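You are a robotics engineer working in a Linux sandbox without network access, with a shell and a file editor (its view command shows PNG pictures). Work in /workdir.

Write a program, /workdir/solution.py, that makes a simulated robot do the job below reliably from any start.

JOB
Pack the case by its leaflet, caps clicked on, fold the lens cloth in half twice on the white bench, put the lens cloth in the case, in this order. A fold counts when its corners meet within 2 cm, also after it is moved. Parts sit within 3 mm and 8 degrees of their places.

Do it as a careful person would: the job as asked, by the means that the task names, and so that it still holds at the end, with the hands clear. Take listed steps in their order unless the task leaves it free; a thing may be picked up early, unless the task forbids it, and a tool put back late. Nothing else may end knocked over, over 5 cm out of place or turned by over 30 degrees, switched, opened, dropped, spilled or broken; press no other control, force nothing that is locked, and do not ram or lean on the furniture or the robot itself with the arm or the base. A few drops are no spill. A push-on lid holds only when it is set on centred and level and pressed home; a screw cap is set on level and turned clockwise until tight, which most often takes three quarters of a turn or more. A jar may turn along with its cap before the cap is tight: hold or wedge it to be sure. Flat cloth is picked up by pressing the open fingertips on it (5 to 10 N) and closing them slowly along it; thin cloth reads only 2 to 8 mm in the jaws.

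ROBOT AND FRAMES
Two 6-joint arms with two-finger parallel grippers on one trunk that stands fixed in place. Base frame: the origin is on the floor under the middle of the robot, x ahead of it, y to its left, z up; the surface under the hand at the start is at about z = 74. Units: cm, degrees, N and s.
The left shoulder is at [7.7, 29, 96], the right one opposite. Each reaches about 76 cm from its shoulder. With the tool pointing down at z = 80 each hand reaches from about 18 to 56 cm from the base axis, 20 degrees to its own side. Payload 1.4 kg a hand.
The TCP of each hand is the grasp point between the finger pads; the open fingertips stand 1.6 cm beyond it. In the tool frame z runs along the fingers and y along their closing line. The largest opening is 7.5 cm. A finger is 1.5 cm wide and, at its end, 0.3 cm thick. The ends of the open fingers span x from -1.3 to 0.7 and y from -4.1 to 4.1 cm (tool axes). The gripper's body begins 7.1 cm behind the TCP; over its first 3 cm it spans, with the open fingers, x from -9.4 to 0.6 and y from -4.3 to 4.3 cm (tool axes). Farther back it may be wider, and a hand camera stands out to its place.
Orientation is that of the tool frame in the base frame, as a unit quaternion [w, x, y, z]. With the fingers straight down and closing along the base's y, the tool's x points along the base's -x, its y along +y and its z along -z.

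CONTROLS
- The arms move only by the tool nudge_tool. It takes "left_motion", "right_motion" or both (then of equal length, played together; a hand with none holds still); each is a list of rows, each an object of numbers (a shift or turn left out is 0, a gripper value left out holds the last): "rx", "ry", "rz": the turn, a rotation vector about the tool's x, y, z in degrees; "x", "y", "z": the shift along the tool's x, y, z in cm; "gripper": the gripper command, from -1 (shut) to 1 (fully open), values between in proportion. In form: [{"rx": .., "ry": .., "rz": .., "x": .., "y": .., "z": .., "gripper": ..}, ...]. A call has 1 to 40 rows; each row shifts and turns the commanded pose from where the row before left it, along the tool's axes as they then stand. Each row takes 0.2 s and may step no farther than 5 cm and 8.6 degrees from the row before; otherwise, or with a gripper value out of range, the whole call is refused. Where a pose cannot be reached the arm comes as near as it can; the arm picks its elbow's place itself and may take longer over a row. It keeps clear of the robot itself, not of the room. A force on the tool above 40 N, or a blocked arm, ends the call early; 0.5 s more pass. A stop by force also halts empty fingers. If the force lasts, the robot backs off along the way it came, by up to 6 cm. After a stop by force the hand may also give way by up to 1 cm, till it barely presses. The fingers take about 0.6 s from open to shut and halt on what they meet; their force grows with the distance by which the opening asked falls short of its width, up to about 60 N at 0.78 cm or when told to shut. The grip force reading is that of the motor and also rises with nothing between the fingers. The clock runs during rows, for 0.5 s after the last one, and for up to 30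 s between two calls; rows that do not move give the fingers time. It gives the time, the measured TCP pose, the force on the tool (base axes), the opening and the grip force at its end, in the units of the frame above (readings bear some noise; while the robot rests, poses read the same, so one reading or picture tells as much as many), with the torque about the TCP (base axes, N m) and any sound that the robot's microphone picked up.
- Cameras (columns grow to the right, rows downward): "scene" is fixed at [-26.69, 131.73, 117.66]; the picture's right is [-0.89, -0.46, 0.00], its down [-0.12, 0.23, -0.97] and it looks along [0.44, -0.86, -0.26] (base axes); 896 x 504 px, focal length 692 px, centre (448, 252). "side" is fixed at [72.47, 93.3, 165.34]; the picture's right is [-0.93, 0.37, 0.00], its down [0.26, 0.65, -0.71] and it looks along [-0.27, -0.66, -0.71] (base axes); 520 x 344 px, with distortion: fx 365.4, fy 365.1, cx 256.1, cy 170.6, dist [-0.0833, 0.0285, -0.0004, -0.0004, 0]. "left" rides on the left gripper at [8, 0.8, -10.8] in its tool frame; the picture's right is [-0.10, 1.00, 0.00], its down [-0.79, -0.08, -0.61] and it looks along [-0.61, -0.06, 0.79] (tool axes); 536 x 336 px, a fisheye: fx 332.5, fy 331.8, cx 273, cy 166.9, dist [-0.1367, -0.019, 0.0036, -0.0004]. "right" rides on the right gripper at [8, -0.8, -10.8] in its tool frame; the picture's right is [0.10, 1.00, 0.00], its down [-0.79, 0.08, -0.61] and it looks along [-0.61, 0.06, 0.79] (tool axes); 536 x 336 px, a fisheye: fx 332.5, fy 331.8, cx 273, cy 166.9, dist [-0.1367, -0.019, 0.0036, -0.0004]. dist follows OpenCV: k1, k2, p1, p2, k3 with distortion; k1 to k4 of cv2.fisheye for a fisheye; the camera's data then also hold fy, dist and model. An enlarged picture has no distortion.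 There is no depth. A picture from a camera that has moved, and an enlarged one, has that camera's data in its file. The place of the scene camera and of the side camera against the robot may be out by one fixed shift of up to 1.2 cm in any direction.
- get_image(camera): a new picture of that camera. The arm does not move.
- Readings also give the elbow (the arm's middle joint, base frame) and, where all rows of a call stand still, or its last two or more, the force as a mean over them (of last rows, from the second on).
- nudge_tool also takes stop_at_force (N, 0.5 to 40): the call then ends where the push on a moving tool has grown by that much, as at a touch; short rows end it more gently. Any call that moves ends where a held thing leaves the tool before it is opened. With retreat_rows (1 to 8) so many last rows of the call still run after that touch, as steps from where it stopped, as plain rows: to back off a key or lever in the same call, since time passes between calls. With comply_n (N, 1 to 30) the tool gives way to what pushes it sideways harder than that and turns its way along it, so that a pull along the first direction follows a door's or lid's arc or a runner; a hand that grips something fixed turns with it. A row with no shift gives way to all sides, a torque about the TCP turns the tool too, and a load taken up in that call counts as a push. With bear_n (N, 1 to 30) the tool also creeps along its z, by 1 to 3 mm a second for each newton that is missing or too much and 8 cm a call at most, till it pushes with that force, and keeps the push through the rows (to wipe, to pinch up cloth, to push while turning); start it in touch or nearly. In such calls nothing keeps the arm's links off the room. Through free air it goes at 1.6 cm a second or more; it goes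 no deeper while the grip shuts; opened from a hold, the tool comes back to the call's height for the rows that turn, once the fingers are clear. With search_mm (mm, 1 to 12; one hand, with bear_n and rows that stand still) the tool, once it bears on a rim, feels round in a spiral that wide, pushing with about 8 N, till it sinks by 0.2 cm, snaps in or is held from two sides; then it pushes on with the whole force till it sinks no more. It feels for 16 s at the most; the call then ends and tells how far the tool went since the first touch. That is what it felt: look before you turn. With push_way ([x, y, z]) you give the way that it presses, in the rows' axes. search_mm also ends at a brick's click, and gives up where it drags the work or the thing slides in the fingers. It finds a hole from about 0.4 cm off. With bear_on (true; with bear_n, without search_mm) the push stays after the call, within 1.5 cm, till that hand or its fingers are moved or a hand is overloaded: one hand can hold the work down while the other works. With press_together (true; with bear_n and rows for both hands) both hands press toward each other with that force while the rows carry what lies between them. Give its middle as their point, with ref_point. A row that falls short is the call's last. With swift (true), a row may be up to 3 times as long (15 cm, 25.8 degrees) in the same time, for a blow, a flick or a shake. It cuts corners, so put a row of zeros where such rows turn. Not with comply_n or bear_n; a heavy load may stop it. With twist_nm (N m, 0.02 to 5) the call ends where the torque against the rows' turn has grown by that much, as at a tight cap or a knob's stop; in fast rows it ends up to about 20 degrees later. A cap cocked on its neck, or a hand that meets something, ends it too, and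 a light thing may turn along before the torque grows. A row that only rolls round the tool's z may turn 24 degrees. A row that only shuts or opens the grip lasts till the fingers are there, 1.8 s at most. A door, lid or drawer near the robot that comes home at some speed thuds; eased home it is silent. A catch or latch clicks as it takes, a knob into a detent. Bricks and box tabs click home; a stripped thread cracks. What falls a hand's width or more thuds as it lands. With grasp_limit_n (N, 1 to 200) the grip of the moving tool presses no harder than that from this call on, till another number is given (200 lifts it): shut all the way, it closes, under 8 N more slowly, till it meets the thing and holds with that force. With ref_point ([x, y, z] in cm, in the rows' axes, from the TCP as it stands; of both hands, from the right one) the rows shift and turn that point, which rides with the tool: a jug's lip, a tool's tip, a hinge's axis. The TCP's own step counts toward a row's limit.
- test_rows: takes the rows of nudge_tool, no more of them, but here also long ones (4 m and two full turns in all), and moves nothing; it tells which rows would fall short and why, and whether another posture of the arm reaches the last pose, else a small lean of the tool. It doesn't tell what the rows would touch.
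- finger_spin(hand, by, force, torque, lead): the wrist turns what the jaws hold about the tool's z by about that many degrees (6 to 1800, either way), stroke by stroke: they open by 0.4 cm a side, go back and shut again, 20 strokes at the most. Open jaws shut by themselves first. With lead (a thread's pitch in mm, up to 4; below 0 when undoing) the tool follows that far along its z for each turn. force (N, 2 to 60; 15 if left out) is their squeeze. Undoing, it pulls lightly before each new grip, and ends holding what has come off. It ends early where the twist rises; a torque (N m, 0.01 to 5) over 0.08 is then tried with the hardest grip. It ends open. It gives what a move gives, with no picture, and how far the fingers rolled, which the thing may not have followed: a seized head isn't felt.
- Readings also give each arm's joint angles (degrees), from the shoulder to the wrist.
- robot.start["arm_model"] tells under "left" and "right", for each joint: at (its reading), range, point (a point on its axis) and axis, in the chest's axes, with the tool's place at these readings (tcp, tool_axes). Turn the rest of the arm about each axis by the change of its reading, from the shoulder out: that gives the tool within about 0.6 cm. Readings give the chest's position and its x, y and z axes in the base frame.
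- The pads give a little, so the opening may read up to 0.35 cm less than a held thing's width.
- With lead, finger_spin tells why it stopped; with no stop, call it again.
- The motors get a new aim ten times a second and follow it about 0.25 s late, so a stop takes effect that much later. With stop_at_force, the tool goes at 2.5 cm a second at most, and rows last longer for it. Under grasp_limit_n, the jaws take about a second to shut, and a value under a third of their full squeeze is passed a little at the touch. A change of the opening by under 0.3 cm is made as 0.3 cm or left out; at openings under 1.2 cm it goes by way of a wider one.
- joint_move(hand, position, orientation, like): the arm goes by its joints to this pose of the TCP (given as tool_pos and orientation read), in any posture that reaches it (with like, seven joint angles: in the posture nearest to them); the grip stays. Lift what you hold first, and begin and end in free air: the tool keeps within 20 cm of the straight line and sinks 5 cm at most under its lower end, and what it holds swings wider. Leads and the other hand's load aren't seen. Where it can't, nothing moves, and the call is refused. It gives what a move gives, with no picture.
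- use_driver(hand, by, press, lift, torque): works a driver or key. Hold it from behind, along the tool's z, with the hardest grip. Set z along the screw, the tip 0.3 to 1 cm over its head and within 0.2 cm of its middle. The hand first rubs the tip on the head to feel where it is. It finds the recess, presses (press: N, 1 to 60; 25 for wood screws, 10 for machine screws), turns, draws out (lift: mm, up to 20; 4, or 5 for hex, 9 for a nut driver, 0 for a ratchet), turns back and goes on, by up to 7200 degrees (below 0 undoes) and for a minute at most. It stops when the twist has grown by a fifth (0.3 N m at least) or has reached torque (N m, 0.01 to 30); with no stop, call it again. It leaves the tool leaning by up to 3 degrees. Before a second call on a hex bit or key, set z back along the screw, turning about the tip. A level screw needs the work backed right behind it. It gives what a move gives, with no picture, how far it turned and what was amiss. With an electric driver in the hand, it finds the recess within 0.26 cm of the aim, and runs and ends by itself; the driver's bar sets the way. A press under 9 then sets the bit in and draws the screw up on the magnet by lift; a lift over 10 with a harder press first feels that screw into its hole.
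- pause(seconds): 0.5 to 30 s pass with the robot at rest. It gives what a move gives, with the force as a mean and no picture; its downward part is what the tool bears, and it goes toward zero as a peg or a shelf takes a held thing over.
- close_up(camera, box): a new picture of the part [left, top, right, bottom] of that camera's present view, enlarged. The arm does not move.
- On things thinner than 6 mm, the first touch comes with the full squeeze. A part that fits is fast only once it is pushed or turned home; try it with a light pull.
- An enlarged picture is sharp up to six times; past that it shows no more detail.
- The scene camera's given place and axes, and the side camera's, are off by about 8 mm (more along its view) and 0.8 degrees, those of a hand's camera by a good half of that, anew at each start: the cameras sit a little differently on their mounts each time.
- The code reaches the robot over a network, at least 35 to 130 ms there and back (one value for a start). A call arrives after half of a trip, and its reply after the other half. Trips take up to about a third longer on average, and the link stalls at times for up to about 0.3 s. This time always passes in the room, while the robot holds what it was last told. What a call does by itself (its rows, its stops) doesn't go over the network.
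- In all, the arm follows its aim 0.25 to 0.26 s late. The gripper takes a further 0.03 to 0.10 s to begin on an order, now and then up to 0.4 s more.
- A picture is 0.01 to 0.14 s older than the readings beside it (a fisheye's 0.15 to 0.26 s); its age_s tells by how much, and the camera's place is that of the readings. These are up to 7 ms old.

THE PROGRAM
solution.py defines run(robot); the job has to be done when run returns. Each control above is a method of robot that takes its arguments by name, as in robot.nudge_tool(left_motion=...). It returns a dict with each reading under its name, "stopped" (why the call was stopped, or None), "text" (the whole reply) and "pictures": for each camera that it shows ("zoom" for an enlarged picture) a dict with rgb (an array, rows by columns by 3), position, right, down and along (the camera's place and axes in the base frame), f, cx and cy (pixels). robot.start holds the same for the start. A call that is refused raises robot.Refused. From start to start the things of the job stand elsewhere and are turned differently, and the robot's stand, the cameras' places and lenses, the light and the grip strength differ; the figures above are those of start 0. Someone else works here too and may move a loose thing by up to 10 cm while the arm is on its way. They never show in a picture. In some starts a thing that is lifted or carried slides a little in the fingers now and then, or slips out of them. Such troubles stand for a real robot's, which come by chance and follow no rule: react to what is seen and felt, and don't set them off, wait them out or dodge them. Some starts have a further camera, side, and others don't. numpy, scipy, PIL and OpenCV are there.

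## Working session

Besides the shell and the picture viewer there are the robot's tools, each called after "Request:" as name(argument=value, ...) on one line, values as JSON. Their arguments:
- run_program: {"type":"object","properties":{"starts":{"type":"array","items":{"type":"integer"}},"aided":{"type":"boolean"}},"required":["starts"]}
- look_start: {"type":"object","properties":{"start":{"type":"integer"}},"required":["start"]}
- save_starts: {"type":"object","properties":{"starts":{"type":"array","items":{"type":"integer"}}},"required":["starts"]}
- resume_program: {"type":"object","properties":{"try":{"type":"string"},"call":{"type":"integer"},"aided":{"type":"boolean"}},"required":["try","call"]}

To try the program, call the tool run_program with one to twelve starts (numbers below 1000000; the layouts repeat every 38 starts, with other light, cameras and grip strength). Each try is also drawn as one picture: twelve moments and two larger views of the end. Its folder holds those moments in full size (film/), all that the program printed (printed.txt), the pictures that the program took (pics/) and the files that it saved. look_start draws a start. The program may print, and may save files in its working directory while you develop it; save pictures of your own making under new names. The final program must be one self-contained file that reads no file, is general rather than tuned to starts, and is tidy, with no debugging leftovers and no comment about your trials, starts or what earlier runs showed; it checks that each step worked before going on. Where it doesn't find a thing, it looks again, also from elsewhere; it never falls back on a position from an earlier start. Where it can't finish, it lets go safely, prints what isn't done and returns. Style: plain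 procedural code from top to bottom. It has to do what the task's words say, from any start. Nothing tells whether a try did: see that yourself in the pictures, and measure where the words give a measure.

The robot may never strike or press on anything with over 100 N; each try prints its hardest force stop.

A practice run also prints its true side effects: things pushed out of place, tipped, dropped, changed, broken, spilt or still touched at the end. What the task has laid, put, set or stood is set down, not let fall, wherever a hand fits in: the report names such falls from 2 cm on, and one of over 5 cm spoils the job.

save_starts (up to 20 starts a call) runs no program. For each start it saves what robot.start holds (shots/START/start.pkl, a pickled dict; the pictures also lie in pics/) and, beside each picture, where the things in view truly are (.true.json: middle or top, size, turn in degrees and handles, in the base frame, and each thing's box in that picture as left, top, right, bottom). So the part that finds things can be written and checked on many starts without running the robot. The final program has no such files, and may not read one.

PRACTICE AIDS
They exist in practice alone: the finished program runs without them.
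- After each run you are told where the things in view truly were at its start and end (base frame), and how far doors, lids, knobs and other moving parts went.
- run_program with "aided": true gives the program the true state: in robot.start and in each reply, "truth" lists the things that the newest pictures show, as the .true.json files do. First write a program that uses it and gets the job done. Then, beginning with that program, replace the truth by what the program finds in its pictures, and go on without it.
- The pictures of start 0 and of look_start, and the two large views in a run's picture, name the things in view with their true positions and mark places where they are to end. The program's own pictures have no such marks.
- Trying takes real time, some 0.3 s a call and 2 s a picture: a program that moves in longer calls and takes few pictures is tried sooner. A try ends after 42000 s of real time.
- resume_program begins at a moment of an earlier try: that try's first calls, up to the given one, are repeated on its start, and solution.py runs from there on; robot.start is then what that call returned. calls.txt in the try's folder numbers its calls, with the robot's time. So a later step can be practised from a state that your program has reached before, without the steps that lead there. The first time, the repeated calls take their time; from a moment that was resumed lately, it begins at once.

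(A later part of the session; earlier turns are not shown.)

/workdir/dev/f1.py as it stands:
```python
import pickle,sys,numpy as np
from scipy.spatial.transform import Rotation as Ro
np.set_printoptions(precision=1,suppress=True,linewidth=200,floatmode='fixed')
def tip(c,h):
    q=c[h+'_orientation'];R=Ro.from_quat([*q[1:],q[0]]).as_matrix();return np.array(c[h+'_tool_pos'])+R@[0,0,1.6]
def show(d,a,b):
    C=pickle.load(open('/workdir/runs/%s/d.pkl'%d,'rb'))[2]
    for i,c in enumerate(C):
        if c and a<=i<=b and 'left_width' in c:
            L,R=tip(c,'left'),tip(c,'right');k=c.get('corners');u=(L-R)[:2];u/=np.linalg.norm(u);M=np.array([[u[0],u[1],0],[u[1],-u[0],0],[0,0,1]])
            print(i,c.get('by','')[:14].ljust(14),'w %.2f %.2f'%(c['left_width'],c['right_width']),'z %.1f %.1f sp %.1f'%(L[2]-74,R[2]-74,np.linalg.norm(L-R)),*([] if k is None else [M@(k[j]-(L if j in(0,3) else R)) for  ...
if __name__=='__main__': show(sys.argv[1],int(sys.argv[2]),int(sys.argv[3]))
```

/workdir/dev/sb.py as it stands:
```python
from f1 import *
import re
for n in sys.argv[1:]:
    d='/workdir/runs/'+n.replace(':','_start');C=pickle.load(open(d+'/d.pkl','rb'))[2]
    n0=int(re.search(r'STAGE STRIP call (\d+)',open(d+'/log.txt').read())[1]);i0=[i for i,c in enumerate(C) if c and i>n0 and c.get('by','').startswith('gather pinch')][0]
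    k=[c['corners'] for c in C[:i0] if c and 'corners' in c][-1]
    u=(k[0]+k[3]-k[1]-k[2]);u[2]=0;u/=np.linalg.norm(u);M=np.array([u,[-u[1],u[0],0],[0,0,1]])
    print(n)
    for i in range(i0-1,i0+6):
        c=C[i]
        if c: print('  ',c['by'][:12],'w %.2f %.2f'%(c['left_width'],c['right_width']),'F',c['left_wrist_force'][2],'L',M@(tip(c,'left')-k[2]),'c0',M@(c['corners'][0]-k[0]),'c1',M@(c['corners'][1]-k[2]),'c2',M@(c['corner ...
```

Request:
run_program(starts=[4336,4339,4341,4343,4348,4354,4358,4360,4362,4363,4365,4366], aided=true)

```text
start 4336: the program ran to its end; ended at 339 s after 164 calls; force stops 0; side effects: none; picture: runs/120_start4336/film.png
truly, at the start (base frame, cm): polish tin middle [31.2, -34.3, 75.6], turned -82.0 degrees; eye loupe middle [37.9, -22.4, 75.8], turned -93.0 degrees; lens brush middle [37.7, -28.2, 77.8], turned 51.0 degrees; dust blower middle [34.0, -43.2, 78.6], turned 106.0 degrees; swab tube middle [38.0, -8.8, 77.5], turned -84.0 degrees; lens cleaner middle [29.7, -26.4, 78.1], turned -116.0 degrees; cleaner cap middle [36.3, -3.0, 75.3], turned 171.0 degrees; swab cap middle [28.4, -4.0, 74.7], turned -64.0 degrees; polish cap middle [29.4, -19.3, 74.6], turned -78.0 degrees; lens cloth middle [47.6, 25.7, 74.0], its own corners [[33.2, 40.5, 74.1], [32.8, 12.4, 74.1], [61.1, 11.4, 74.1], [61.6, 39.5, 74.1]], 100% lying open; white bench top [59.0, -1.5, 74.0], turned -90.0 degrees; case top [53.0, -25.9, 74.5], turned -90.0 degrees; blue case middle [53.0, -19.5, 75.2], turned -90.0 degrees
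truly, at the end (base frame, cm): polish tin middle [31.2, -34.3, 75.6], turned -82.0 degrees; eye loupe middle [37.9, -22.4, 75.8], turned -93.0 degrees; lens brush middle [37.7, -28.2, 77.8], turned 51.0 degrees; dust blower middle [34.0, -43.2, 78.6], turned 106.0 degrees; swab tube middle [38.0, -8.8, 77.5], turned -84.0 degrees; lens cleaner middle [29.7, -26.4, 78.1], turned -116.0 degrees; cleaner cap middle [36.3, -3.0, 75.3], turned 171.0 degrees; swab cap middle [28.4, -4.0, 74.7], turned -64.0 degrees; polish cap middle [29.4, -19.3, 74.6], turned -78.0 degrees; lens cloth middle [43.7, 14.8, 74.4], its own corners [[51.6, 20.0, 74.2], [51.9, 19.0, 75.2], [51.8, 18.9, 75.5], [51.0, 19.7, 74.1]], 28% lying open; white bench top [59.0, -1.5, 74.0], turned -90.0 degrees; case top [53.0, -25.9, 74.5], turned -90.0 degrees; lamp hood middle [47.5, 78.0, 76.8], turned -90.0 degrees
{'SHUT': 0.3}
fold 1 gap 0.3 -0.3 shear -0.4 -0.5 rel2 1.8/1.1

start 4339: the program ran to its end; ended at 346 s after 163 calls; force stops 0; side effects: none; picture: runs/120_start4339/film.png
truly, at the start (base frame, cm): polish tin middle [43.4, -37.6, 75.6], turned 42.0 degrees; eye loupe middle [34.4, -46.5, 75.8], turned 152.0 degrees; lens brush middle [44.0, -51.9, 77.8], turned -9.0 degrees; dust blower middle [35.2, -36.9, 78.6], turned -162.0 degrees; swab tube middle [35.6, -5.1, 77.5], turned -11.0 degrees; lens cleaner middle [41.9, -13.5, 78.1], turned -81.0 degrees; cleaner cap middle [32.6, -11.4, 75.3], turned 15.0 degrees; swab cap middle [36.3, -22.3, 74.7], turned -86.0 degrees; polish cap middle [42.9, -28.5, 74.6], turned -90.0 degrees; lens cloth middle [51.3, 12.5, 74.0], its own corners [[39.1, 29.1, 74.1], [34.8, 1.3, 74.1], [62.7, -3.5,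 74.1], [67.0, 24.3, 74.1]], 100% lying open; white bench top [64.0, -11.5, 74.0], turned -90.0 degrees; case top [58.0, -35.9, 74.5], turned -90.0 degrees; blue case middle [58.0, -29.5, 75.2], turned -90.0 degrees
truly, at the end (base frame, cm): polish tin middle [43.4, -37.6, 75.6], turned 42.0 degrees; eye loupe middle [34.4, -46.5, 75.8], turned 152.0 degrees; lens brush middle [44.0, -51.9, 77.8], turned -9.0 degrees; dust blower middle [35.2, -36.9, 78.6], turned -162.0 degrees; swab tube middle [35.6, -5.1, 77.5], turned -11.0 degrees; lens cleaner middle [41.9, -13.5, 78.1], turned -81.0 degrees; cleaner cap middle [32.6, -11.4, 75.3], turned 15.0 degrees; swab cap middle [36.3, -22.3, 74.7], turned -86.0 degrees; polish cap middle [42.9, -28.5, 74.6], turned -90.0 degrees; lens cloth middle [45.2, 19.1, 74.4], its own corners [[53.4, 23.1, 74.1], [54.1, 23.5, 75.2], [53.1, 24.0, 75.5], [52.5, 22.4, 74.0]], 29% lying open; white bench top [64.0, -11.5, 74.0], turned -90.0 degrees; case top [58.0, -35.9, 74.5], turned -90.0 degrees; spot lens middle [42.5, 71.5, 74.5], turned -90.0 degrees; lamp hood middle [52.5, 68.0, 76.8], turned -90.0 degrees
{'SHUT': 0.38}
fold 1 gap -0.2 -0.2 shear -0.7 -0.7 rel2 2.3/1.9

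start 4341: the program ran to its end; ended at 330 s after 179 calls; force stops 0; side effects: none; picture: runs/120_start4341/film.png
truly, at the start (base frame, cm): polish tin middle [53.3, -41.5, 75.6], turned -95.0 degrees; eye loupe middle [44.3, -42.1, 75.8], turned -132.0 degrees; lens brush middle [38.7, -37.8, 77.8], turned -90.0 degrees; dust blower middle [41.2, -32.2, 78.6], turned -104.0 degrees; swab tube middle [43.7, -1.0, 77.5], turned 175.0 degrees; lens cleaner middle [43.8, -10.0, 78.1], turned -67.0 degrees; cleaner cap middle [37.1, -3.0, 75.3], turned 165.0 degrees; swab cap middle [37.5, -13.6, 74.7], turned -15.0 degrees; polish cap middle [40.8, -20.0, 74.6], turned -3.0 degrees; lens cloth middle [46.6, 22.4, 74.0], its own corners [[30.4, 35.2, 74.1], [33.7, 7.2, 74.1], [61.9, 10.1, 74.1], [58.6, 38.0, 74.1]], 100% lying open; white bench top [64.0, -1.5, 74.0], turned -90.0 degrees; case top [58.0, -25.9, 74.5], turned -90.0 degrees; blue case middle [58.0, -19.5, 75.2], turned -90.0 degrees
truly, at the end (base frame, cm): polish tin middle [53.3, -41.5, 75.6], turned -95.0 degrees; eye loupe middle [44.3, -42.1, 75.8], turned -132.0 degrees; lens brush middle [38.7, -37.8, 77.8], turned -90.0 degrees; dust blower middle [41.2, -32.2, 78.6], turned -104.0 degrees; swab tube middle [43.7, -1.0, 77.5], turned 175.0 degrees; lens cleaner middle [43.8, -10.0, 78.1], turned -67.0 degrees; cleaner cap middle [37.1, -3.0, 75.3], turned 165.0 degrees; swab cap middle [37.5, -13.6, 74.7], turned -15.0 degrees; polish cap middle [40.8, -20.0, 74.6], turned -3.0 degrees; lens cloth middle [41.3, 12.7, 74.4], its own corners [[47.5, 19.7, 74.2], [47.4, 19.8, 75.2], [46.8, 20.1, 75.5], [47.2, 19.2, 74.1]], 28% lying open; white bench top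 [64.0, -1.5, 74.0], turned -90.0 degrees; case top [58.0, -25.9, 74.5], turned -90.0 degrees
{'SHUT': 0.3}
fold 1 gap 0.3 -0.1 shear -0.3 -0.2 rel2 1.7/1.0

start 4343: the program ran to its end; ended at 307 s after 157 calls; force stops 0; side effects: none; picture: runs/120_start4343/film.png
truly, at the start (base frame, cm): polish tin middle [38.0, -22.0, 75.6], turned -149.0 degrees; eye loupe middle [39.4, -46.9, 75.8], turned -65.0 degrees; lens brush middle [28.4, -19.5, 77.8], turned 173.0 degrees; dust blower middle [30.0, -39.6, 78.6], turned -156.0 degrees; swab tube middle [38.0, -32.6, 77.5], turned -173.0 degrees; lens cleaner middle [34.2, -14.1, 78.1], turned 105.0 degrees; cleaner cap middle [33.0, -5.1, 75.3], turned 153.0 degrees; swab cap middle [38.8, -6.2, 74.7], turned -56.0 degrees; polish cap middle [29.2, -28.3, 74.6], turned 79.0 degrees; lens cloth middle [51.2, 20.3, 74.0], its own corners [[39.4, 37.3, 74.1], [34.4, 9.7, 74.1], [62.2, 4.1, 74.1], [67.3, 31.7, 74.1]], 100% lying open; white bench top [59.0, -6.5, 74.0], turned -90.0 degrees; case top [53.0, -30.9, 74.5], turned -90.0 degrees; blue case middle [53.0, -24.5, 75.2], turned -90.0 degrees
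truly, at the end (base frame, cm): polish tin middle [38.0, -22.0, 75.6], turned -149.0 degrees; eye loupe middle [39.4, -46.9, 75.8], turned -65.0 degrees; lens brush middle [28.4, -19.5, 77.8], turned 173.0 degrees; dust blower middle [30.0, -39.6, 78.6], turned -156.0 degrees; swab tube middle [38.0, -32.6, 77.5], turned -173.0 degrees; lens cleaner middle [34.2, -14.1, 78.1], turned 105.0 degrees; cleaner cap middle [33.0, -5.1, 75.3], turned 153.0 degrees; swab cap middle [38.8, -6.2, 74.7], turned -56.0 degrees; polish cap middle [29.2, -28.3, 74.6], turned 79.0 degrees; lens cloth middle [42.5, 12.0, 74.4], its own corners [[50.6, 17.7, 74.2], [49.8, 17.0, 74.6], [49.3, 17.5, 74.9], [50.2, 17.5, 74.1]], 27% lying open; white bench top [59.0, -6.5, 74.0], turned -90.0 degrees; case top [53.0, -30.9, 74.5], turned -90.0 degrees; lamp hood middle [47.5, 73.0, 76.8], turned -90.0 degrees; spot lens middle [37.5, 76.5, 74.5], turned -90.0 degrees
{'SHUT': 0.38}
fold 1 gap -0.3 -0.2 shear -0.5 -0.5 rel2 1.5/1.3

start 4348: the program ran to its end; ended at 315 s after 155 calls; force stops 0; side effects: none; picture: runs/120_start4348/film.png
truly, at the start (base frame, cm): polish tin middle [29.6, -48.2, 75.6], turned -25.0 degrees; eye loupe middle [34.9, -38.5, 75.8], turned -33.0 degrees; lens brush middle [37.1, -10.3, 77.8], turned -92.0 degrees; dust blower middle [47.9, -50.8, 78.6], turned 155.0 degrees; swab tube middle [39.2, -18.5, 77.5], turned -17.0 degrees; lens cleaner middle [38.2, -27.8, 78.1], turned 75.0 degrees; cleaner cap middle [28.9, -7.1, 75.3], turned 17.0 degrees; swab cap middle [32.0, -21.4, 74.7], turned -118.0 degrees; polish cap middle [30.3, -27.8, 74.6], turned 95.0 degrees; lens cloth middle [44.5, 19.3, 74.0], its own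 corners [[28.4, 32.2, 74.1], [31.5, 4.2, 74.1], [59.7, 6.9, 74.1], [56.6, 34.8, 74.1]], 100% lying open; white bench top [59.0, -6.5, 74.0], turned -90.0 degrees; case top [53.0, -30.9, 74.5], turned -90.0 degrees; blue case middle [53.0, -24.5, 75.2], turned -90.0 degrees
truly, at the end (base frame, cm): polish tin middle [29.6, -48.2, 75.6], turned -25.0 degrees; eye loupe middle [34.9, -38.5, 75.8], turned -33.0 degrees; lens brush middle [37.1, -10.3, 77.8], turned -92.0 degrees; dust blower middle [47.9, -50.8, 78.6], turned 155.0 degrees; swab tube middle [39.2, -18.5, 77.5], turned -17.0 degrees; lens cleaner middle [38.2, -27.8, 78.1], turned 75.0 degrees; cleaner cap middle [28.9, -7.1, 75.3], turned 17.0 degrees; swab cap middle [32.0, -21.4, 74.7], turned -118.0 degrees; polish cap middle [30.3, -27.8, 74.6], turned 95.0 degrees; lens cloth middle [41.8, 16.5, 74.4], its own corners [[48.7, 23.1, 74.2], [49.2, 22.8, 74.5], [47.5, 23.0, 75.4], [48.2, 22.4, 74.1]], 27% lying open; white bench top [59.0, -6.5, 74.0], turned -90.0 degrees; case top [53.0, -30.9, 74.5], turned -90.0 degrees; lamp hood middle [47.5, 73.0, 76.8], turned -90.0 degrees; spot lens middle [37.5, 76.5, 74.5], turned -90.0 degrees
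{'SHUT': 0.3}
fold 1 gap -0.0 -0.1 shear -0.5 -0.5 rel2 1.9/1.7

start 4354: the program ran to its end; ended at 304 s after 160 calls; force stops 0; side effects: none; picture: runs/120_start4354/film.png
truly, at the start (base frame, cm): polish tin middle [49.0, -54.1, 75.6], turned -162.0 degrees; eye loupe middle [41.4, -50.0, 75.8], turned 3.0 degrees; lens brush middle [36.5, -15.7, 77.8], turned -137.0 degrees; dust blower middle [50.1, -47.1, 78.6], turned 0.0 degrees; swab tube middle [35.7, -32.0, 77.5], turned -96.0 degrees; lens cleaner middle [36.0, -7.7, 78.1], turned 35.0 degrees; cleaner cap middle [29.1, -2.5, 75.3], turned 54.0 degrees; swab cap middle [29.4, -8.0, 74.7], turned -114.0 degrees; polish cap middle [28.9, -26.9, 74.6], turned -93.0 degrees; lens cloth middle [45.4, 16.6, 74.0], its own corners [[27.5, 26.9, 74.1], [34.8, -0.2, 74.1], [62.3, 6.6, 74.1], [55.1, 33.8, 74.1]], 100% lying open; white bench top [59.0, -6.5, 74.0], turned -90.0 degrees; case top [53.0, -30.9, 74.5], turned -90.0 degrees; blue case middle [53.0, -24.5, 75.2], turned -90.0 degrees
truly, at the end (base frame, cm): polish tin middle [49.0, -54.1, 75.6], turned -162.0 degrees; eye loupe middle [41.4, -50.0, 75.8], turned 3.0 degrees; lens brush middle [36.5, -15.7, 77.8], turned -137.0 degrees; dust blower middle [50.1, -47.1, 78.6], turned 0.0 degrees; swab tube middle [35.7, -32.0, 77.5], turned -96.0 degrees; lens cleaner middle [36.0, -7.7, 78.1], turned 35.0 degrees; cleaner cap middle [29.1, -2.5, 75.3], turned 54.0 degrees; swab cap middle [29.4, -8.0, 74.7], turned -114.0 degrees; polish cap middle [28.9, -26.9, 74.6], turned -93.0 degrees; lens cloth middle [41.6, 20.6, 74.4], its own corners [[48.7, 26.9, 74.2], [49.1, 26.9, 75.0], [48.3, 27.2, 75.3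], [47.8, 26.4, 74.1]], 28% lying open; white bench top [59.0, -6.5, 74.0], turned -90.0 degrees; case top [53.0, -30.9, 74.5], turned -90.0 degrees; lamp hood middle [47.5, 73.0, 76.8], turned -90.0 degrees; spot lens middle [37.5, 76.5, 74.5], turned -90.0 degrees
{'SHUT': 0.38}
fold 1 gap 0.4 -0.1 shear -0.3 -0.3 rel2 1.7/1.4

start 4358: the program ran to its end; ended at 320 s after 155 calls; force stops 0; side effects: none; picture: runs/120_start4358/film.png
truly, at the start (base frame, cm): polish tin middle [24.5, -43.8, 75.6], turned -166.0 degrees; eye loupe middle [31.7, -46.7, 75.8], turned -68.0 degrees; lens brush middle [36.9, -8.7, 77.8], turned 71.0 degrees; dust blower middle [27.4, -25.4, 78.6], turned -96.0 degrees; swab tube middle [21.1, -27.7, 77.5], turned 174.0 degrees; lens cleaner middle [30.7, -11.7, 78.1], turned -71.0 degrees; cleaner cap middle [26.6, -4.8, 75.3], turned -125.0 degrees; swab cap middle [34.0, -21.4, 74.7], turned 68.0 degrees; polish cap middle [30.3, -33.4, 74.6], turned 87.0 degrees; lens cloth middle [45.2, 15.0, 74.0], its own corners [[28.1, 26.5, 74.1], [33.5, -1.1, 74.1], [61.4, 3.9, 74.1], [56.0, 31.5, 74.1]], 100% lying open; white bench top [54.0, -11.5, 74.0], turned -90.0 degrees; case top [48.0, -35.9, 74.5], turned -90.0 degrees; blue case middle [48.0, -29.5, 75.2], turned -90.0 degrees
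truly, at the end (base frame, cm): polish tin middle [24.5, -43.8, 75.6], turned -166.0 degrees; eye loupe middle [31.7, -46.7, 75.8], turned -68.0 degrees; lens brush middle [36.9, -8.7, 77.8], turned 71.0 degrees; dust blower middle [27.4, -25.4, 78.6], turned -96.0 degrees; swab tube middle [21.1, -27.7, 77.5], turned 174.0 degrees; lens cleaner middle [30.7, -11.7, 78.1], turned -71.0 degrees; cleaner cap middle [26.6, -4.8, 75.3], turned -125.0 degrees; swab cap middle [34.0, -21.4, 74.7], turned 68.0 degrees; polish cap middle [30.3, -33.4, 74.6], turned 87.0 degrees; lens cloth middle [42.5, 17.7, 74.4], its own corners [[50.3, 23.8, 74.2], [50.6, 23.2, 74.9], [49.6, 23.6, 75.3], [49.4, 23.1, 74.1]], 28% lying open; white bench top [54.0, -11.5, 74.0], turned -90.0 degrees; case top [48.0, -35.9, 74.5], turned -90.0 degrees; lamp hood middle [42.5, 68.0, 76.8], turned -90.0 degrees; spot lens middle [32.5, 71.5, 74.5], turned -90.0 degrees; blue case middle [48.0, -29.5, 75.2], turned -90.0 degrees; lamp hood middle [52.5, 68.0, 76.8], turned -90.0 degrees
{'SHUT': 0.3}
fold 1 gap 0.2 0.0 shear -0.5 -0.5 rel2 1.4/1.2

start 4360: the program ran to its end; ended at 318 s after 164 calls; force stops 0; side effects: none; picture: runs/120_start4360/film.png
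truly, at the start (base frame, cm): polish tin middle [31.9, -49.0, 75.6], turned 156.0 degrees; eye loupe middle [27.2, -8.5, 75.8], turned -173.0 degrees; lens brush middle [28.0, -39.9, 77.8], turned 86.0 degrees; dust blower middle [27.3, -31.8, 78.6], turned -60.0 degrees; swab tube middle [22.6, -0.5, 77.5], turned 57.0 degrees; lens cleaner middle [34.0, -23.5, 78.1], turned -11.0 degrees; cleaner cap middle [20.8, -12.0, 75.3], turned 12.0 degrees; swab cap middle [34.5, -6.0, 74.7], turned -114.0 degrees; polish cap middle [25.0, -22.5, 74.6], turned -104.0 degrees; lens cloth middle [37.3, 14.9, 74.0], its own corners [[20.5, 26.9, 74.1], [25.1, -0.9, 74.1], [53.2, 3.3, 74.1], [48.6, 31.1, 74.1]], 100% lying open; white bench top [54.0, -6.5, 74.0], turned -90.0 degrees; case top [48.0, -30.9, 74.5], turned -90.0 degrees; blue case middle [48.0, -24.5, 75.2], turned -90.0 degrees
truly, at the end (base frame, cm): polish tin middle [31.9, -49.0, 75.6], turned 156.0 degrees; eye loupe middle [27.2, -8.5, 75.8], turned -173.0 degrees; lens brush middle [28.0, -39.9, 77.8], turned 86.0 degrees; dust blower middle [27.3, -31.8, 78.6], turned -60.0 degrees; swab tube middle [22.6, -0.5, 77.5], turned 57.0 degrees; lens cleaner middle [34.0, -23.5, 78.1], turned -11.0 degrees; cleaner cap middle [20.8, -12.0, 75.3], turned 12.0 degrees; swab cap middle [39.6, -1.8, 74.7], turned -117.0 degrees; polish cap middle [25.0, -22.5, 74.6], turned -104.0 degrees; lens cloth middle [36.2, 12.7, 74.4], its own corners [[40.0, 21.5, 74.2], [40.0, 21.5, 75.2], [39.1, 21.5, 75.4], [39.8, 20.6, 74.1]], 28% lying open; white bench top [54.0, -6.5, 74.0], turned -90.0 degrees; case top [48.0, -30.9, 74.5], turned -90.0 degrees; lamp hood middle [42.5, 73.0, 76.8], turned -90.0 degrees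; spot lens middle [32.5, 76.5, 74.5], turned -90.0 degrees; blue case middle [48.0, -24.5, 75.2], turned -90.0 degrees
{'SHUT': 0.38}
fold 1 gap 0.7 -0.1 shear -0.2 -0.2 rel2 1.7/1.1

start 4362: the program ran to its end; ended at 326 s after 159 calls; force stops 0; side effects: none; picture: runs/120_start4362/film.png
truly, at the start (base frame, cm): polish tin middle [40.2, -47.1, 75.6], turned -83.0 degrees; eye loupe middle [38.0, -30.1, 75.8], turned 155.0 degrees; lens brush middle [36.6, -22.4, 77.8], turned -58.0 degrees; dust blower middle [31.2, -43.0, 78.6], turned -77.0 degrees; swab tube middle [24.5, -21.0, 77.5], turned 141.0 degrees; lens cleaner middle [35.8, -13.5, 78.1], turned 143.0 degrees; cleaner cap middle [41.7, -3.5, 75.3], turned -29.0 degrees; swab cap middle [30.8, -3.3, 74.7], turned 1.0 degrees; polish cap middle [30.8, -22.9, 74.6], turned -96.0 degrees; lens cloth middle [46.5, 15.8, 74.0], its own corners [[27.8, 24.5, 74.1], [37.6, -1.7, 74.1], [64.3, 7.4, 74.1], [54.6, 33.8, 74.1]], 100% lying open; white bench top [59.0, -6.5, 74.0], turned -90.0 degrees; case top [53.0, -30.9, 74.5], turned -90.0 degrees; blue case middle [53.0, -24.5, 75.2], turned -90.0 degrees
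truly, at the end (base frame, cm): polish tin middle [40.2, -47.1, 75.6], turned -83.0 degrees; eye loupe middle [38.0, -30.1, 75.8], turned 155.0 degrees; lens brush middle [36.6, -22.4, 77.8], turned -58.0 degrees; dust blower middle [31.2, -43.0, 78.6], turned -77.0 degrees; swab tube middle [24.5, -21.0, 77.5], turned 141.0 degrees; lens cleaner middle [35.8, -13.5, 78.1], turned 143.0 degrees; cleaner cap middle [41.7, -3.5, 75.3], turned -29.0 degrees; swab cap middle [30.8, -3.3, 74.7], turned 1.0 degrees; polish cap middle [30.8, -22.9, 74.6], turned -96.0 degrees; lens cloth middle [42.7, 13.6, 74.4], its own corners [[48.6, 20.6, 74.2], [49.2, 20.6, 75.2], [48.7, 20.8, 75.4], [48.1, 20.3, 74.1]], 27% lying open; white bench top [59.0, -6.5, 74.0], turned -90.0 degrees; case top [53.0, -30.9, 74.5], turned -90.0 degrees; lamp hood middle [47.5, 73.0, 76.8], turned -90.0 degrees; spot lens middle [37.5, 76.5, 74.5], turned -90.0 degrees
{'SHUT': 0.3}
fold 1 gap -0.1 -0.2 shear -0.4 -0.5 rel2 1.6/1.1

start 4363: the program ran to its end; ended at 348 s after 186 calls; force stops 0; side effects: none; picture: runs/120_start4363/film.png
truly, at the start (base frame, cm): polish tin middle [51.3, -58.2, 75.6], turned 174.0 degrees; eye loupe middle [38.6, -42.1, 75.8], turned 130.0 degrees; lens brush middle [39.8, -29.0, 77.8], turned 91.0 degrees; dust blower middle [46.3, -45.0, 78.6], turned 27.0 degrees; swab tube middle [38.0, -14.0, 77.5], turned -73.0 degrees; lens cleaner middle [47.5, -13.6, 78.1], turned 67.0 degrees; cleaner cap middle [39.0, -5.4, 75.3], turned 16.0 degrees; swab cap middle [46.6, -23.0, 74.7], turned 4.0 degrees; polish cap middle [37.8, -34.8, 74.6], turned -165.0 degrees; lens cloth middle [61.0, 10.7, 74.0], its own corners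 [[45.4, 24.2, 74.1], [47.4, -3.8, 74.1], [75.7, -2.4, 74.1], [73.8, 25.7, 74.1]], 100% lying open; white bench top [69.0, -11.5, 74.0], turned -90.0 degrees; case top [63.0, -35.9, 74.5], turned -90.0 degrees; blue case middle [63.0, -29.5, 75.2], turned -90.0 degrees
truly, at the end (base frame, cm): polish tin middle [51.3, -58.2, 75.6], turned 174.0 degrees; eye loupe middle [38.6, -42.1, 75.8], turned 130.0 degrees; lens brush middle [39.8, -29.0, 77.8], turned 91.0 degrees; dust blower middle [46.3, -45.0, 78.6], turned 27.0 degrees; swab tube middle [38.0, -14.0, 77.5], turned -73.0 degrees; lens cleaner middle [47.5, -13.6, 78.1], turned 67.0 degrees; cleaner cap middle [39.0, -5.4, 75.3], turned 16.0 degrees; swab cap middle [46.6, -23.0, 74.7], turned 4.0 degrees; polish cap middle [37.8, -34.8, 74.6], turned -165.0 degrees; lens cloth middle [45.7, 12.3, 74.5], its own corners [[52.3, 18.4, 74.2], [52.3, 19.1, 74.9], [52.1, 19.4, 75.4], [52.0, 18.6, 74.1]], 28% lying open; white bench top [69.0, -11.5, 74.0], turned -90.0 degrees; case top [63.0, -35.9, 74.5], turned -90.0 degrees; spot lens middle [47.5, 71.5, 74.5], turned -90.0 degrees; lamp hood middle [57.5, 68.0, 76.8], turned -90.0 degrees
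{'SHUT': 0.38}
fold 1 gap -0.4 -0.4 shear -0.4 -0.3 rel2 1.6/1.0

start 4365: the program ran to its end; ended at 335 s after 169 calls; force stops 0; side effects: none; picture: runs/120_start4365/film.png
truly, at the start (base frame, cm): polish tin middle [53.5, -48.6, 75.6], turned -31.0 degrees; eye loupe middle [34.9, -36.9, 75.8], turned 24.0 degrees; lens brush middle [44.1, -18.2, 77.8], turned -146.0 degrees; dust blower middle [42.5, -24.7, 78.6], turned -19.0 degrees; swab tube middle [43.8, -45.5, 77.5], turned 70.0 degrees; lens cleaner middle [44.2, -5.4, 78.1], turned 149.0 degrees; cleaner cap middle [39.0, -12.3, 75.3], turned -94.0 degrees; swab cap middle [32.2, -6.5, 74.7], turned 108.0 degrees; polish cap middle [35.4, -26.6, 74.6], turned -93.0 degrees; lens cloth middle [48.3, 18.5, 74.0], its own corners [[30.3, 28.5, 74.1], [38.0, 1.5, 74.1], [65.4, 8.8, 74.1], [57.7, 35.8, 74.1]], 100% lying open; white bench top [64.0, -6.5, 74.0], turned -90.0 degrees; case top [58.0, -30.9, 74.5], turned -90.0 degrees; blue case middle [58.0, -24.5, 75.2], turned -90.0 degrees
truly, at the end (base frame, cm): polish tin middle [53.5, -48.6, 75.6], turned -31.0 degrees; eye loupe middle [34.9, -36.9, 75.8], turned 24.0 degrees; lens brush middle [44.1, -18.2, 77.8], turned -146.0 degrees; dust blower middle [42.5, -24.7, 78.6], turned -19.0 degrees; swab tube middle [43.8, -45.5, 77.5], turned 70.0 degrees; lens cleaner middle [44.2, -5.4, 78.1], turned 149.0 degrees; cleaner cap middle [39.0, -12.3, 75.3], turned -94.0 degrees; swab cap middle [32.2, -6.5, 74.7], turned 108.0 degrees; polish cap middle [35.4, -26.6, 74.6], turned -93.0 degrees; lens cloth middle [42.7, 10.7, 74.4], its own corners [[50.0, 17.5, 74.2], [49.5, 17.1, 75.1], [48.7, 17.3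, 75.2], [49.3, 17.0, 74.1]], 26% lying open; white bench top [64.0, -6.5, 74.0], turned -90.0 degrees; case top [58.0, -30.9, 74.5], turned -90.0 degrees; spot lens middle [42.5, 76.5, 74.5], turned -90.0 degrees
{'SHUT': 0.3}
fold 1 gap 0.3 -0.1 shear -0.3 -0.3 rel2 1.7/1.3

start 4366: the program ran to its end; ended at 397 s after 211 calls; force stops 0; side effects: none; picture: runs/120_start4366/film.png
truly, at the start (base frame, cm): polish tin middle [38.5, -44.4, 75.6], turned 34.0 degrees; eye loupe middle [51.5, -50.4, 75.8], turned 106.0 degrees; lens brush middle [44.8, -8.2, 77.8], turned -150.0 degrees; dust blower middle [39.3, -31.8, 78.6], turned 4.0 degrees; swab tube middle [43.3, -17.0, 77.5], turned 13.0 degrees; lens cleaner middle [43.8, -1.0, 78.1], turned -171.0 degrees; cleaner cap middle [33.5, -2.6, 75.3], turned 9.0 degrees; swab cap middle [37.6, -13.7, 74.7], turned -79.0 degrees; polish cap middle [35.4, -21.8, 74.6], turned -101.0 degrees; lens cloth middle [55.3, 21.7, 74.0], its own corners [[41.4, 37.0, 74.1], [40.0, 8.9, 74.1], [68.3, 7.0, 74.1], [69.7, 35.1, 74.1]], 100% lying open; white bench top [64.0, -1.5, 74.0], turned -90.0 degrees; case top [58.0, -25.9, 74.5], turned -90.0 degrees; blue case middle [58.0, -19.5, 75.2], turned -90.0 degrees
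truly, at the end (base frame, cm): polish tin middle [38.5, -44.4, 75.6], turned 34.0 degrees; eye loupe middle [51.5, -50.4, 75.8], turned 106.0 degrees; lens brush middle [44.8, -8.2, 77.8], turned -150.0 degrees; dust blower middle [39.3, -31.8, 78.6], turned 4.0 degrees; swab tube middle [43.3, -17.0, 77.5], turned 13.0 degrees; lens cleaner middle [43.8, -1.0, 78.1], turned -171.0 degrees; cleaner cap middle [33.5, -2.6, 75.3], turned 9.0 degrees; swab cap middle [37.6, -13.7, 74.7], turned -79.0 degrees; polish cap middle [35.4, -21.8, 74.6], turned -101.0 degrees; lens cloth middle [43.2, 22.9, 74.4], its own corners [[51.3, 27.8, 74.2], [51.6, 27.4, 74.9], [50.7, 28.3, 75.1], [51.4, 26.6, 74.1]], 27% lying open; white bench top [64.0, -1.5, 74.0], turned -90.0 degrees; case top [58.0, -25.9, 74.5], turned -90.0 degrees
{'SHUT': 0.38}
fold 1 gap -0.3 -0.1 shear -0.7 -0.6 rel2 2.1/1.8
```

```bash
cd /workdir/dev; python3 stg.py 120 | cut -c1-220; grep -c "jam\|again\|TROUBLE" ../runs/120_*/log.txt | tr '\n' ' '; grep -h "behind" ../runs/120_*/log.txt | tr '\n' ' '
```

```text
120:4336 |st +.4 +.3 n -.3 |sh +.4 +.4 z 0.2 0.1 w 0.39 0.31 |wa +.3 +.3 |rel 03 +.6 +.4 12 +.0 +.2 P +.7 -.8 z 1.2 1.5 = 1.8
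120:4339 |st +.7 -.2 n -.2 |sh +.1 +.8 z 0.9 0.7 w 0.43 0.45 |wa +.3 +1.1 |rel 03 +.8 +.8 12 +1.1 -.3 P +.5 +1.1 z 1.2 1.5 = 2.3
120:4341 |st +.3 +.3 n -.1 |sh +.2 +.4 z 0.3 0.0 w 0.47 0.43 |wa +.1 +.4 |rel 03 +.3 +.5 12 +.6 -.3 P -.3 +.5 z 1.2 1.5 = 1.7
120:4343 |st +.5 -.3 n -.2 |sh +.3 +.1 z 1.1 0.1 w 0.40 0.45 |wa +.2 +.2 |rel 03 +.4 +.2 12 +.5 -.6 P -.8 -.3 z 0.6 0.9 = 1.5
120:4348 |st +.5 -.1 n -.1 |sh +.0 +.7 z 3.2 0.1 w 0.28 0.42 |wa +.0 +.8 |rel 03 +.5 +.7 12 +1.7 -.2 P -.1 +.2 z 0.5 1.4 = 1.9
120:4354 |st +.3 +.4 n -.1 |sh +.2 +.5 z 0.2 0.1 w 0.46 0.48 |wa +.3 +.5 |rel 03 +.9 +.5 12 +.8 -.3 P +.5 +.4 z 1.0 1.3 = 1.7
120:4358 |st +.5 +.2 n +.0 |sh +.1 +.7 z 0.7 0.0 w 0.45 0.42 |wa +.0 +.7 |rel 03 +.9 +.7 12 +1.0 -.4 P +.3 -.0 z 0.9 1.3 = 1.4
120:4360 |st +.3 +.7 n -.1 |sh +.1 +.8 z 0.7 0.2 w 0.54 0.45 |wa +.1 +.7 |rel 03 +.5 +.8 12 +.8 -.3 P -.2 +.6 z 1.2 1.4 = 1.7
120:4362 |st +.4 -.1 n -.2 |sh +.2 +.0 z 0.4 0.0 w 0.45 0.45 |wa +.1 +.2 |rel 03 +.5 +.3 12 +.5 -.1 P +.6 +.3 z 1.2 1.4 = 1.6
120:4363 |st +.4 -.4 n -.4 |sh +.4 -.2 z 0.3 0.0 w 0.46 0.82 |wa +.2 -.2 |rel 03 +.3 -.2 12 +.2 -.3 P +.1 +.8 z 0.9 1.4 = 1.6
120:4365 |st +.3 +.3 n -.1 |sh +.3 +.4 z 0.4 0.1 w 0.44 0.40 |wa +.3 +.4 |rel 03 +.7 +.5 12 +.8 -.2 P -.6 -.1 z 1.1 1.2 = 1.7
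120:4366 |st +.7 -.3 n -.1 |sh -.7 +1.2 z 0.9 0.2 w 0.37 0.48 |wa -.8 +1.1 |rel 03 -.4 +1.2 12 +1.1 -.6 P -.3 +.6 z 0.9 1.1 = 2.1
../runs/120_start4336/log.txt:0 ../runs/120_start4339/log.txt:1 ../runs/120_start4341/log.txt:0 ../runs/120_start4343/log.txt:0 ../runs/120_start4348/log.txt:0 ../runs/120_start4354/log.txt:0 ../runs/120_start4358/log.txt:0 ../runs/120_start4360/log.txt:0 ../runs/120_start4362/log.txt:0 ../runs/120_start4363/log.txt:2 ../runs/120_start4365/log.txt:0 ../runs/120_start4366/log.txt:2 aim behind 0.0 aim behind 0.0 aim behind 0.0 aim behind 0.0 aim behind 0.0 aim behind 0.0 aim behind 0.0 aim behind 0.0 aim behind 0.0 aim behind 0.0 aim behind 0.0 aim behind 1.0 aim behind 0.0 
```

```bash
cd /workdir/dev; python3 sb.py 120:4339 120:4348 120:4358 120:4366 | grep -v "press pinch"; grep -A22 "STAGE STRIP" ../runs/120_start4366/log.txt | cut -c1-170; grep "jam\|again" ../runs/120_*/log.txt
```

```text
120:4339
   press bear_d w 5.89 5.86 F 8.4 L [ 0.5 -2.6  0.2] c0 [0.0 0.0 0.0] c1 [ 0.7 -0.2  0.1] c2 [0.0 0.0 0.0] 
   gather pinch w 1.17 1.34 F 7.9 L [ 3.0 -2.7  0.1] c0 [-0.3 -0.1  0.0] c1 [ 2.3 -0.8  0.6] c2 [ 3.4 -0.4  0.0] 
   gather pinch w 0.43 0.45 F 2.3 L [ 3.1 -2.7  0.3] c0 [-0.9  0.8  0.0] c1 [ 3.1 -0.8  0.7] c2 [ 3.1 -0.6  0.6] 
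120:4348
   press bear_d w 5.88 5.84 F 8.5 L [ 1.4 -2.9  0.5] c0 [0.0 0.0 0.0] c1 [ 0.5 -0.1  0.1] c2 [0.0 0.0 0.0] 
   gather pinch w 1.38 1.22 F 12.0 L [ 3.4 -2.9  0.3] c0 [-0.2 -0.1  0.0] c1 [ 2.1 -0.9  2.6] c2 [ 1.6 -0.5  0.0] 
   gather pinch w 0.28 0.42 F 2.8 L [ 3.4 -3.0  0.5] c0 [-1.0  0.7  0.0] c1 [ 2.7 -1.0  3.0] c2 [ 2.7 -0.3  0.0] 
120:4358
   press bear_d w 5.86 5.89 F 6.3 L [ 0.7 -3.0  0.5] c0 [0.0 0.0 0.0] c1 [0.5 0.0 0.0] c2 [0.0 0.0 0.0] 
   gather pinch w 1.22 1.28 F 6.2 L [ 2.9 -3.1  0.3] c0 [-0.4 -0.1  0.0] c1 [ 1.8 -0.3  1.0] c2 [ 1.8 -0.3  0.3] 
STAGE STRIP call 101 249.1 543 (array([51.08, 21.03]), 78.91743469238281, 14.308791160583496, 28.422035217285156)
strip   u [28.9  0.6  0.  28.2] v [-0.2 -0.1  0.   0.1] z [0.2 0.2 0.1 0.1] max 28.9 w 7.51 7.51 [10.9  3.9 16.6] 101
cost fold the strip 1.8
aim leans [ 0. 35.  0.] [12. 45.  0.]
cost look at the cloth 0.7
aim right [35.76 16.74] [35.96 17.26]
cost look at the cloth 0.9
aim left [38.51 30.78] [38.47 30.59]
landed2 u [28.9  0.6  0.  28.2] v [-0.2 -0.1  0.   0.1] z [0.2 0.2 0.1 0.1] max 28.9 w 5.88 5.88 [ 0.2 -2.  -0.1] 117
   ! 121 stopped in row 1 (right hand): the held thing left the tool; the commanded pose is now the measured one stopped in row 1 (right hand): the held thing left the to
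aim jam left 0.89
aim jam left 0.81
shut2   u [28.3  2.6  2.1 27.9] v [-0.3 -0.8 -0.8 -0.2] z [0.2 2.2 0.9 0.1] max 26.2 w 0.81 0.44 [ 3.1 -2.2  0.4] 128
aim behind 1.0
lifted2 u [28.4  3.3  0.5 27.9] v [-0.3 -0.8 -1.2 -0.2] z [0.2 6.  0.6 0.1] max 28.0 w 0.81 0.44 [ 3.8 -2.2  4.2] 130
cost look at the cloth 0.9
aim left [38.51 30.78] [38.19 29.93]
landed2 u [27.7 -0.1 -0.1 27.9] v [ 0.6 -1.4 -0.7 -0.2] z [0.2 0.1 0.1 0.1] max 28.0 w 5.92 0.48 [-0.  -2.6 -0.1] 142
shut2   u [27.   2.1  1.8 27.7] v [ 1.1 -1.6 -1.5 -0.1] z [0.2 0.9 0.2 0.1] max 25.9 w 0.37 0.48 [ 2.7 -2.7 -0. ] 146
aim behind 0.0
lifted2 u [27.   2.8  2.7 27.7] v [ 1.1 -1.7 -1.2 -0.1] z [0.2 4.7 3.8 0.1] max 25.3 w 0.37 0.44 [ 3.4 -2.9  3.8] 148
way2    u [ 9.9 -5.6 -5.9 10.7] v [ 2.8 -2.  -1.6  1.7] z [ 0.2 11.2 10.3  0.1] max 20.1 w 0.37 0.44 [-4.9 -3.3 10.3] 152
aim far [50.18 30.94] [48.96 31.23] 2.9
../runs/120_start4363/log.txt:aim jam right 0.85
../runs/120_start4363/log.txt:aim jam right 0.82
../runs/120_start4366/log.txt:aim jam left 0.89
../runs/120_start4366/log.txt:aim jam left 0.81Traceback (most recent call last):
  File "/workdir/dev/sb.py", line 11, in <module>
    if c: print('  ',c['by'][:12],'w %.2f %.2f'%(c['left_width'],c['right_width']),'F',c['left_wrist_force'][2],'L',M@(tip(c,'left')-k[2]),'c0',M@(c['corners'][0]-k[0]),'c1',M@(c['corners'][1]-k[2]),'c2',M@(c['corners'][2]-k[2]),'STOP'*bool(c['stopped']))
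                     ~^^^^^^
KeyError: 'by'
```

```bash
cd /workdir/dev; python3 - <<'EOF'
import cv2,glob,numpy as np
rows=[]
for n in ['120_start4339','120_start4348','120_start4366','119_start4316','119_start4322','120_start4341']:
    fs=sorted(glob.glob(f'/workdir/runs/{n}/z*.png'))[-4:]
    rows.append(np.vstack([cv2.imread(f) for f in fs]))
cv2.imwrite('/workdir/v/a.png',np.hstack(rows))
EOF
```

```text
(no output)
```

View /workdir/v/a.png

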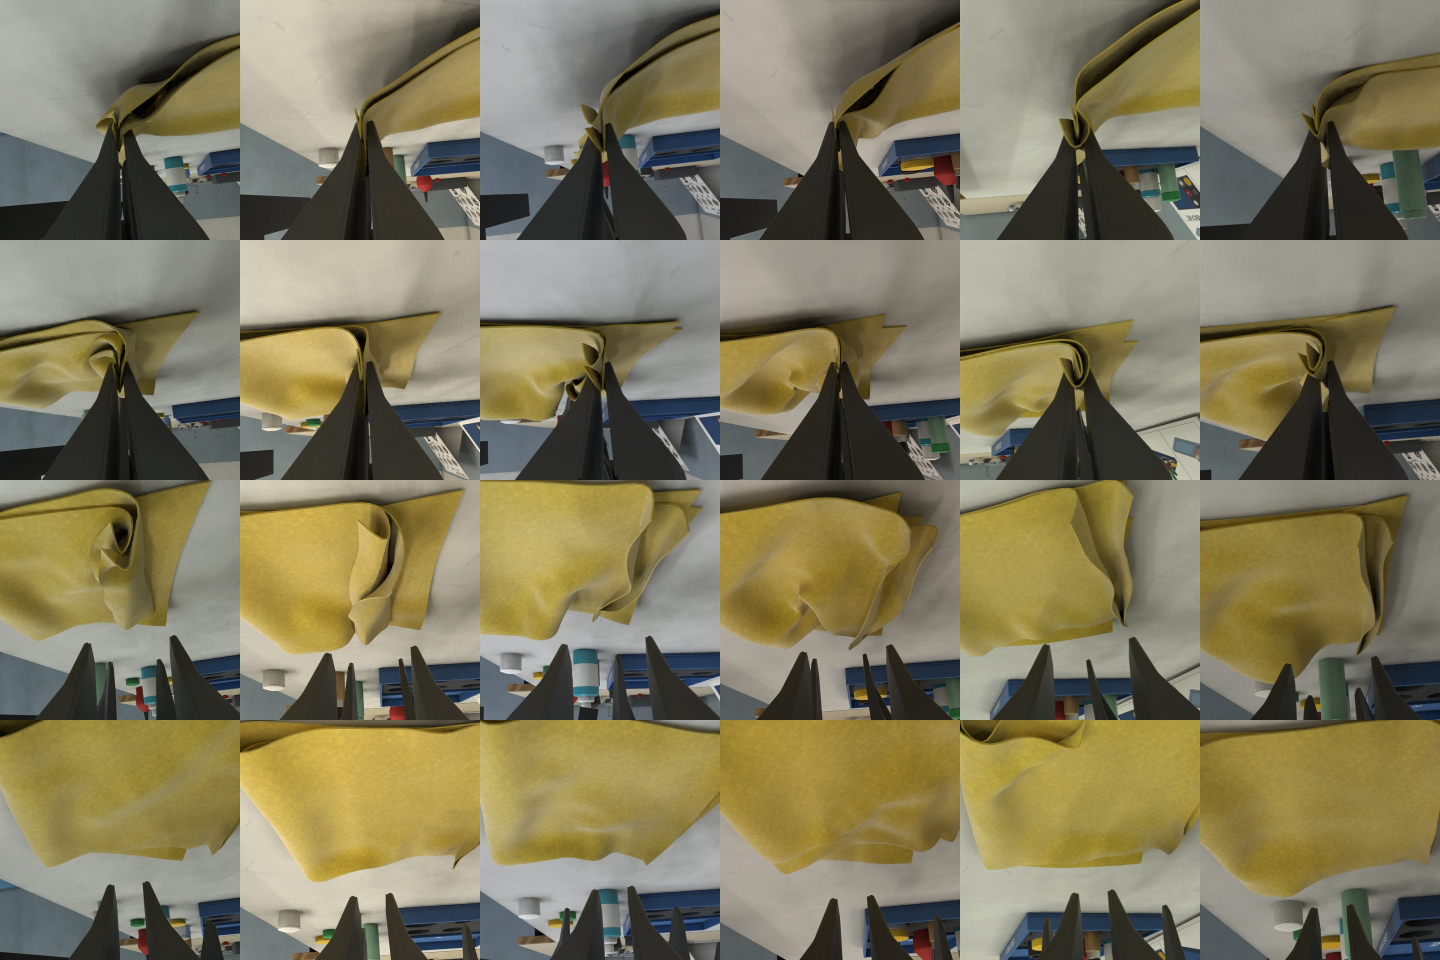

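```bash
cd /workdir/dev; for d in ../runs/1[012]*; do j=$(grep -h "aim jam" $d/log.txt 2>/dev/null | awk '{printf "%s %s ",$3,$4}'); [ -n "$j" ] && echo "$(basename $d) $j | $(grep -m1 '^way2' $d/log.txt | cut -c1-110)"; done; grep -n "def leads" -A10 p6.py
```

```text
104_start2747 right 0.63 right 0.26 left 1.18 left 1.07  | way2    u [12.1 -3.4 -3.2 12. ] v [ 0.2 -6.1 -5.4 -0.8] z [ 0.2 10.2  9.7  0.1] max 19.5 w 0.18 0.26 [-2.3 -7.
104_start2778 right 0.61 right 0.34  | way2    u [13.9 -1.5 -4.3 13.8] v [ -0.2  -5.3 -13.9  -1.3] z [ 0.2 10.5  2.9  0.1] max 22.9 w 0.15 0.34 [-1.4
104_start2785 right 0.63 right 0.36  | way2    u [ 8.5 -6.4 -4.2 12.5] v [  3.   -6.7 -13.9  -1.6] z [0.1 7.4 1.6 0.1] max 21.3 w 0.15 0.25 [-2.2 -6.
106_start2861 left 0.91 left 0.23  | way2    u [14.  -1.3 -1.4 14.4] v [ 3.  -1.  -0.2  1.4] z [ 0.1 10.7  9.8  0.1] max 19.1 w 0.22 0.28 [-0.6 -2.
107_start2899 right 1.0 right 1.0  | way2    u [14.2 -1.3 -0.7 14.2] v [ 3.  -0.4 -0.3  2.1] z [ 0.1 10.8 10.1  0.1] max 19.2 w 0.43 1.0 [-0.5 -2.4
107_start2975 right 0.88 right 0.76  | way2    u [15.  -0.7 -0.6 14.7] v [ 1.3 -0.5 -0.3  1.2] z [ 0.2 13.2 10.2  0.1] max 20.5 w 0.21 0.73 [-0.1 -1.
109_start3317 left 0.84 left 0.2  | way2    u [15.7 -0.5 -0.8 15.3] v [ 1.1 -0.2  0.3  0.7] z [ 0.2 12.4  9.5  0.1] max 20.3 w 0.2 0.4 [-0.2 -1.9 
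110_start3420 left 0.94 left 0.94  | way2    u [14.5 -0.9 -1.1 14.1] v [ 1.2 -0.7 -0.4  1.4] z [ 0.2 12.1 10.7  0.1] max 19.6 w 0.94 0.23 [-0.8 -3.
112_start3526 right 0.9 right 0.86  | way2    u [15.  -1.1 -1.  15. ] v [ 1.9 -0.2  0.1  1.5] z [ 0.2 10.8 10.4  0.1] max 19.4 w 0.47 0.36 [-0.4 -2.
112_start3545 right 0.76 right 0.23  | way2    u [15.1 -0.1 -0.  14.6] v [ 1.1 -1.  -0.4  0.8] z [ 0.2 13.  10.5  0.1] max 20.0 w 0.22 0.4 [ 0.1 -2.1
112_start3564 right 0.87 right 0.84  | way2    u [14.5 -1.3 -0.9 14.4] v [ 2.5 -0.5  0.1  2. ] z [ 0.2 10.9 10.3  0.1] max 19.3 w 0.25 0.34 [-0.7 -2.
112_start3614 left 0.87 left 0.22  | way2    u [14.3  0.1  0.1 14.4] v [ 2.1 -1.6 -0.6  0.3] z [ 0.1 13.5 10.5  0.1] max 19.9 w 0.22 0.39 [-0.7 -2.
113_start3686 right 0.68 right 0.8  | way2    u [14.1 -1.  -0.9 14.4] v [ 2.4 -1.  -1.1  1.5] z [ 0.2 10.8 11.6  0.1] max 19.3 w 0.19 0.8 [-1.2 -2.7
113_start3692 right 0.72 right 0.2  | way2    u [13.2 -1.4 -1.4 13.6] v [ 2.6 -0.8 -1.1  1.3] z [ 0.2 11.3 11.1  0.1] max 18.8 w 0.3 0.24 [-1.6 -2.7
113_start3705 right 0.68 right 0.56  | way2    u [14.6 -1.2 -1.4 14.9] v [ 2.  -1.8 -1.1  0.8] z [ 0.2 11.9 11.4  0.1] max 20.1 w 0.18 0.24 [-1.6 -2.
113_start3719 right 0.74 right 0.22  | way2    u [15.3 -0.9 -0.4 15.1] v [ 0.1 -1.3 -0.9 -0.2] z [ 0.2 10.7 10.4  0.1] max 19.3 w 0.41 0.43 [-0.1 -2.
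117_start4227 right 0.64 right 0.8  | way2    u [15.2 -0.2 -0.3 14.7] v [ 2.5 -1.6 -0.4  1.6] z [ 0.2 12.4 10.3  0.1] max 20.1 w 0.44 0.8 [-0.1 -2.3
117_start4251 right 0.85 right 0.82  | way2    u [15.2 -0.9 -0.5 15.2] v [ 0.6 -0.9 -0.4  0.2] z [ 0.2 10.9 10.3  0.1] max 19.4 w 0.42 0.82 [-0.3 -2.
117_start4252 left 0.78 left 0.82  | way2    u [14.4 -1.7 -1.5 14.3] v [ 0.8 -1.8 -1.1  0.6] z [ 0.2 10.9 10.4  0.1] max 19.5 w 0.34 0.42 [-0.6 -3.
118_start4279 left 0.88 left 0.88  | way2    u [15.7 -0.6 -3.6 15.6] v [  1.4  -0.3 -10.6   0.2] z [ 0.2 12.1  2.5  0.1] max 22.8 w 0.88 0.26 [-0.6
119_start4325 right 0.74 right 0.29  | way2    u [13.7 -0.2 -0.1 14. ] v [ 1.3 -1.6 -1.7  0.9] z [ 0.2 11.3 11.5  0.1] max 18.3 w 0.35 0.29 [ 0.1 -3.
120_start4363 right 0.85 right 0.82  | way2    u [15.1 -1.3 -0.8 14.9] v [ 0.5 -1.1 -0.5  0.7] z [ 0.2 10.7 10.3  0.1] max 19.5 w 0.46 0.82 [-0.4 -2.
120_start4366 left 0.89 left 0.81  | way2    u [ 9.9 -5.6 -5.9 10.7] v [ 2.8 -2.  -1.6  1.7] z [ 0.2 11.2 10.3  0.1] max 20.1 w 0.37 0.44 [-4.9 -3.
150:def leads(hand, grip, forces):
151-    """By how much each joint's command has to lead for the frame grip to push with each force."""
152-    lead = strain(hand, grip, forces)
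153-    return W['sag'][hand] + lead + SLACK * np.tanh(lead)
154-
155-
156-def press(hand, grip, force):
157-    """Pushes the frame grip straight down with the force."""
158-    start, end = joints_for(hand, W['command'][hand]), read_joints(hand) + leads(hand, grip, np.array([0, 0, -force]))
159-    return send({hand: [start + (end - start) * k for k in (.34, .67, 1, 1)]})
160-
```

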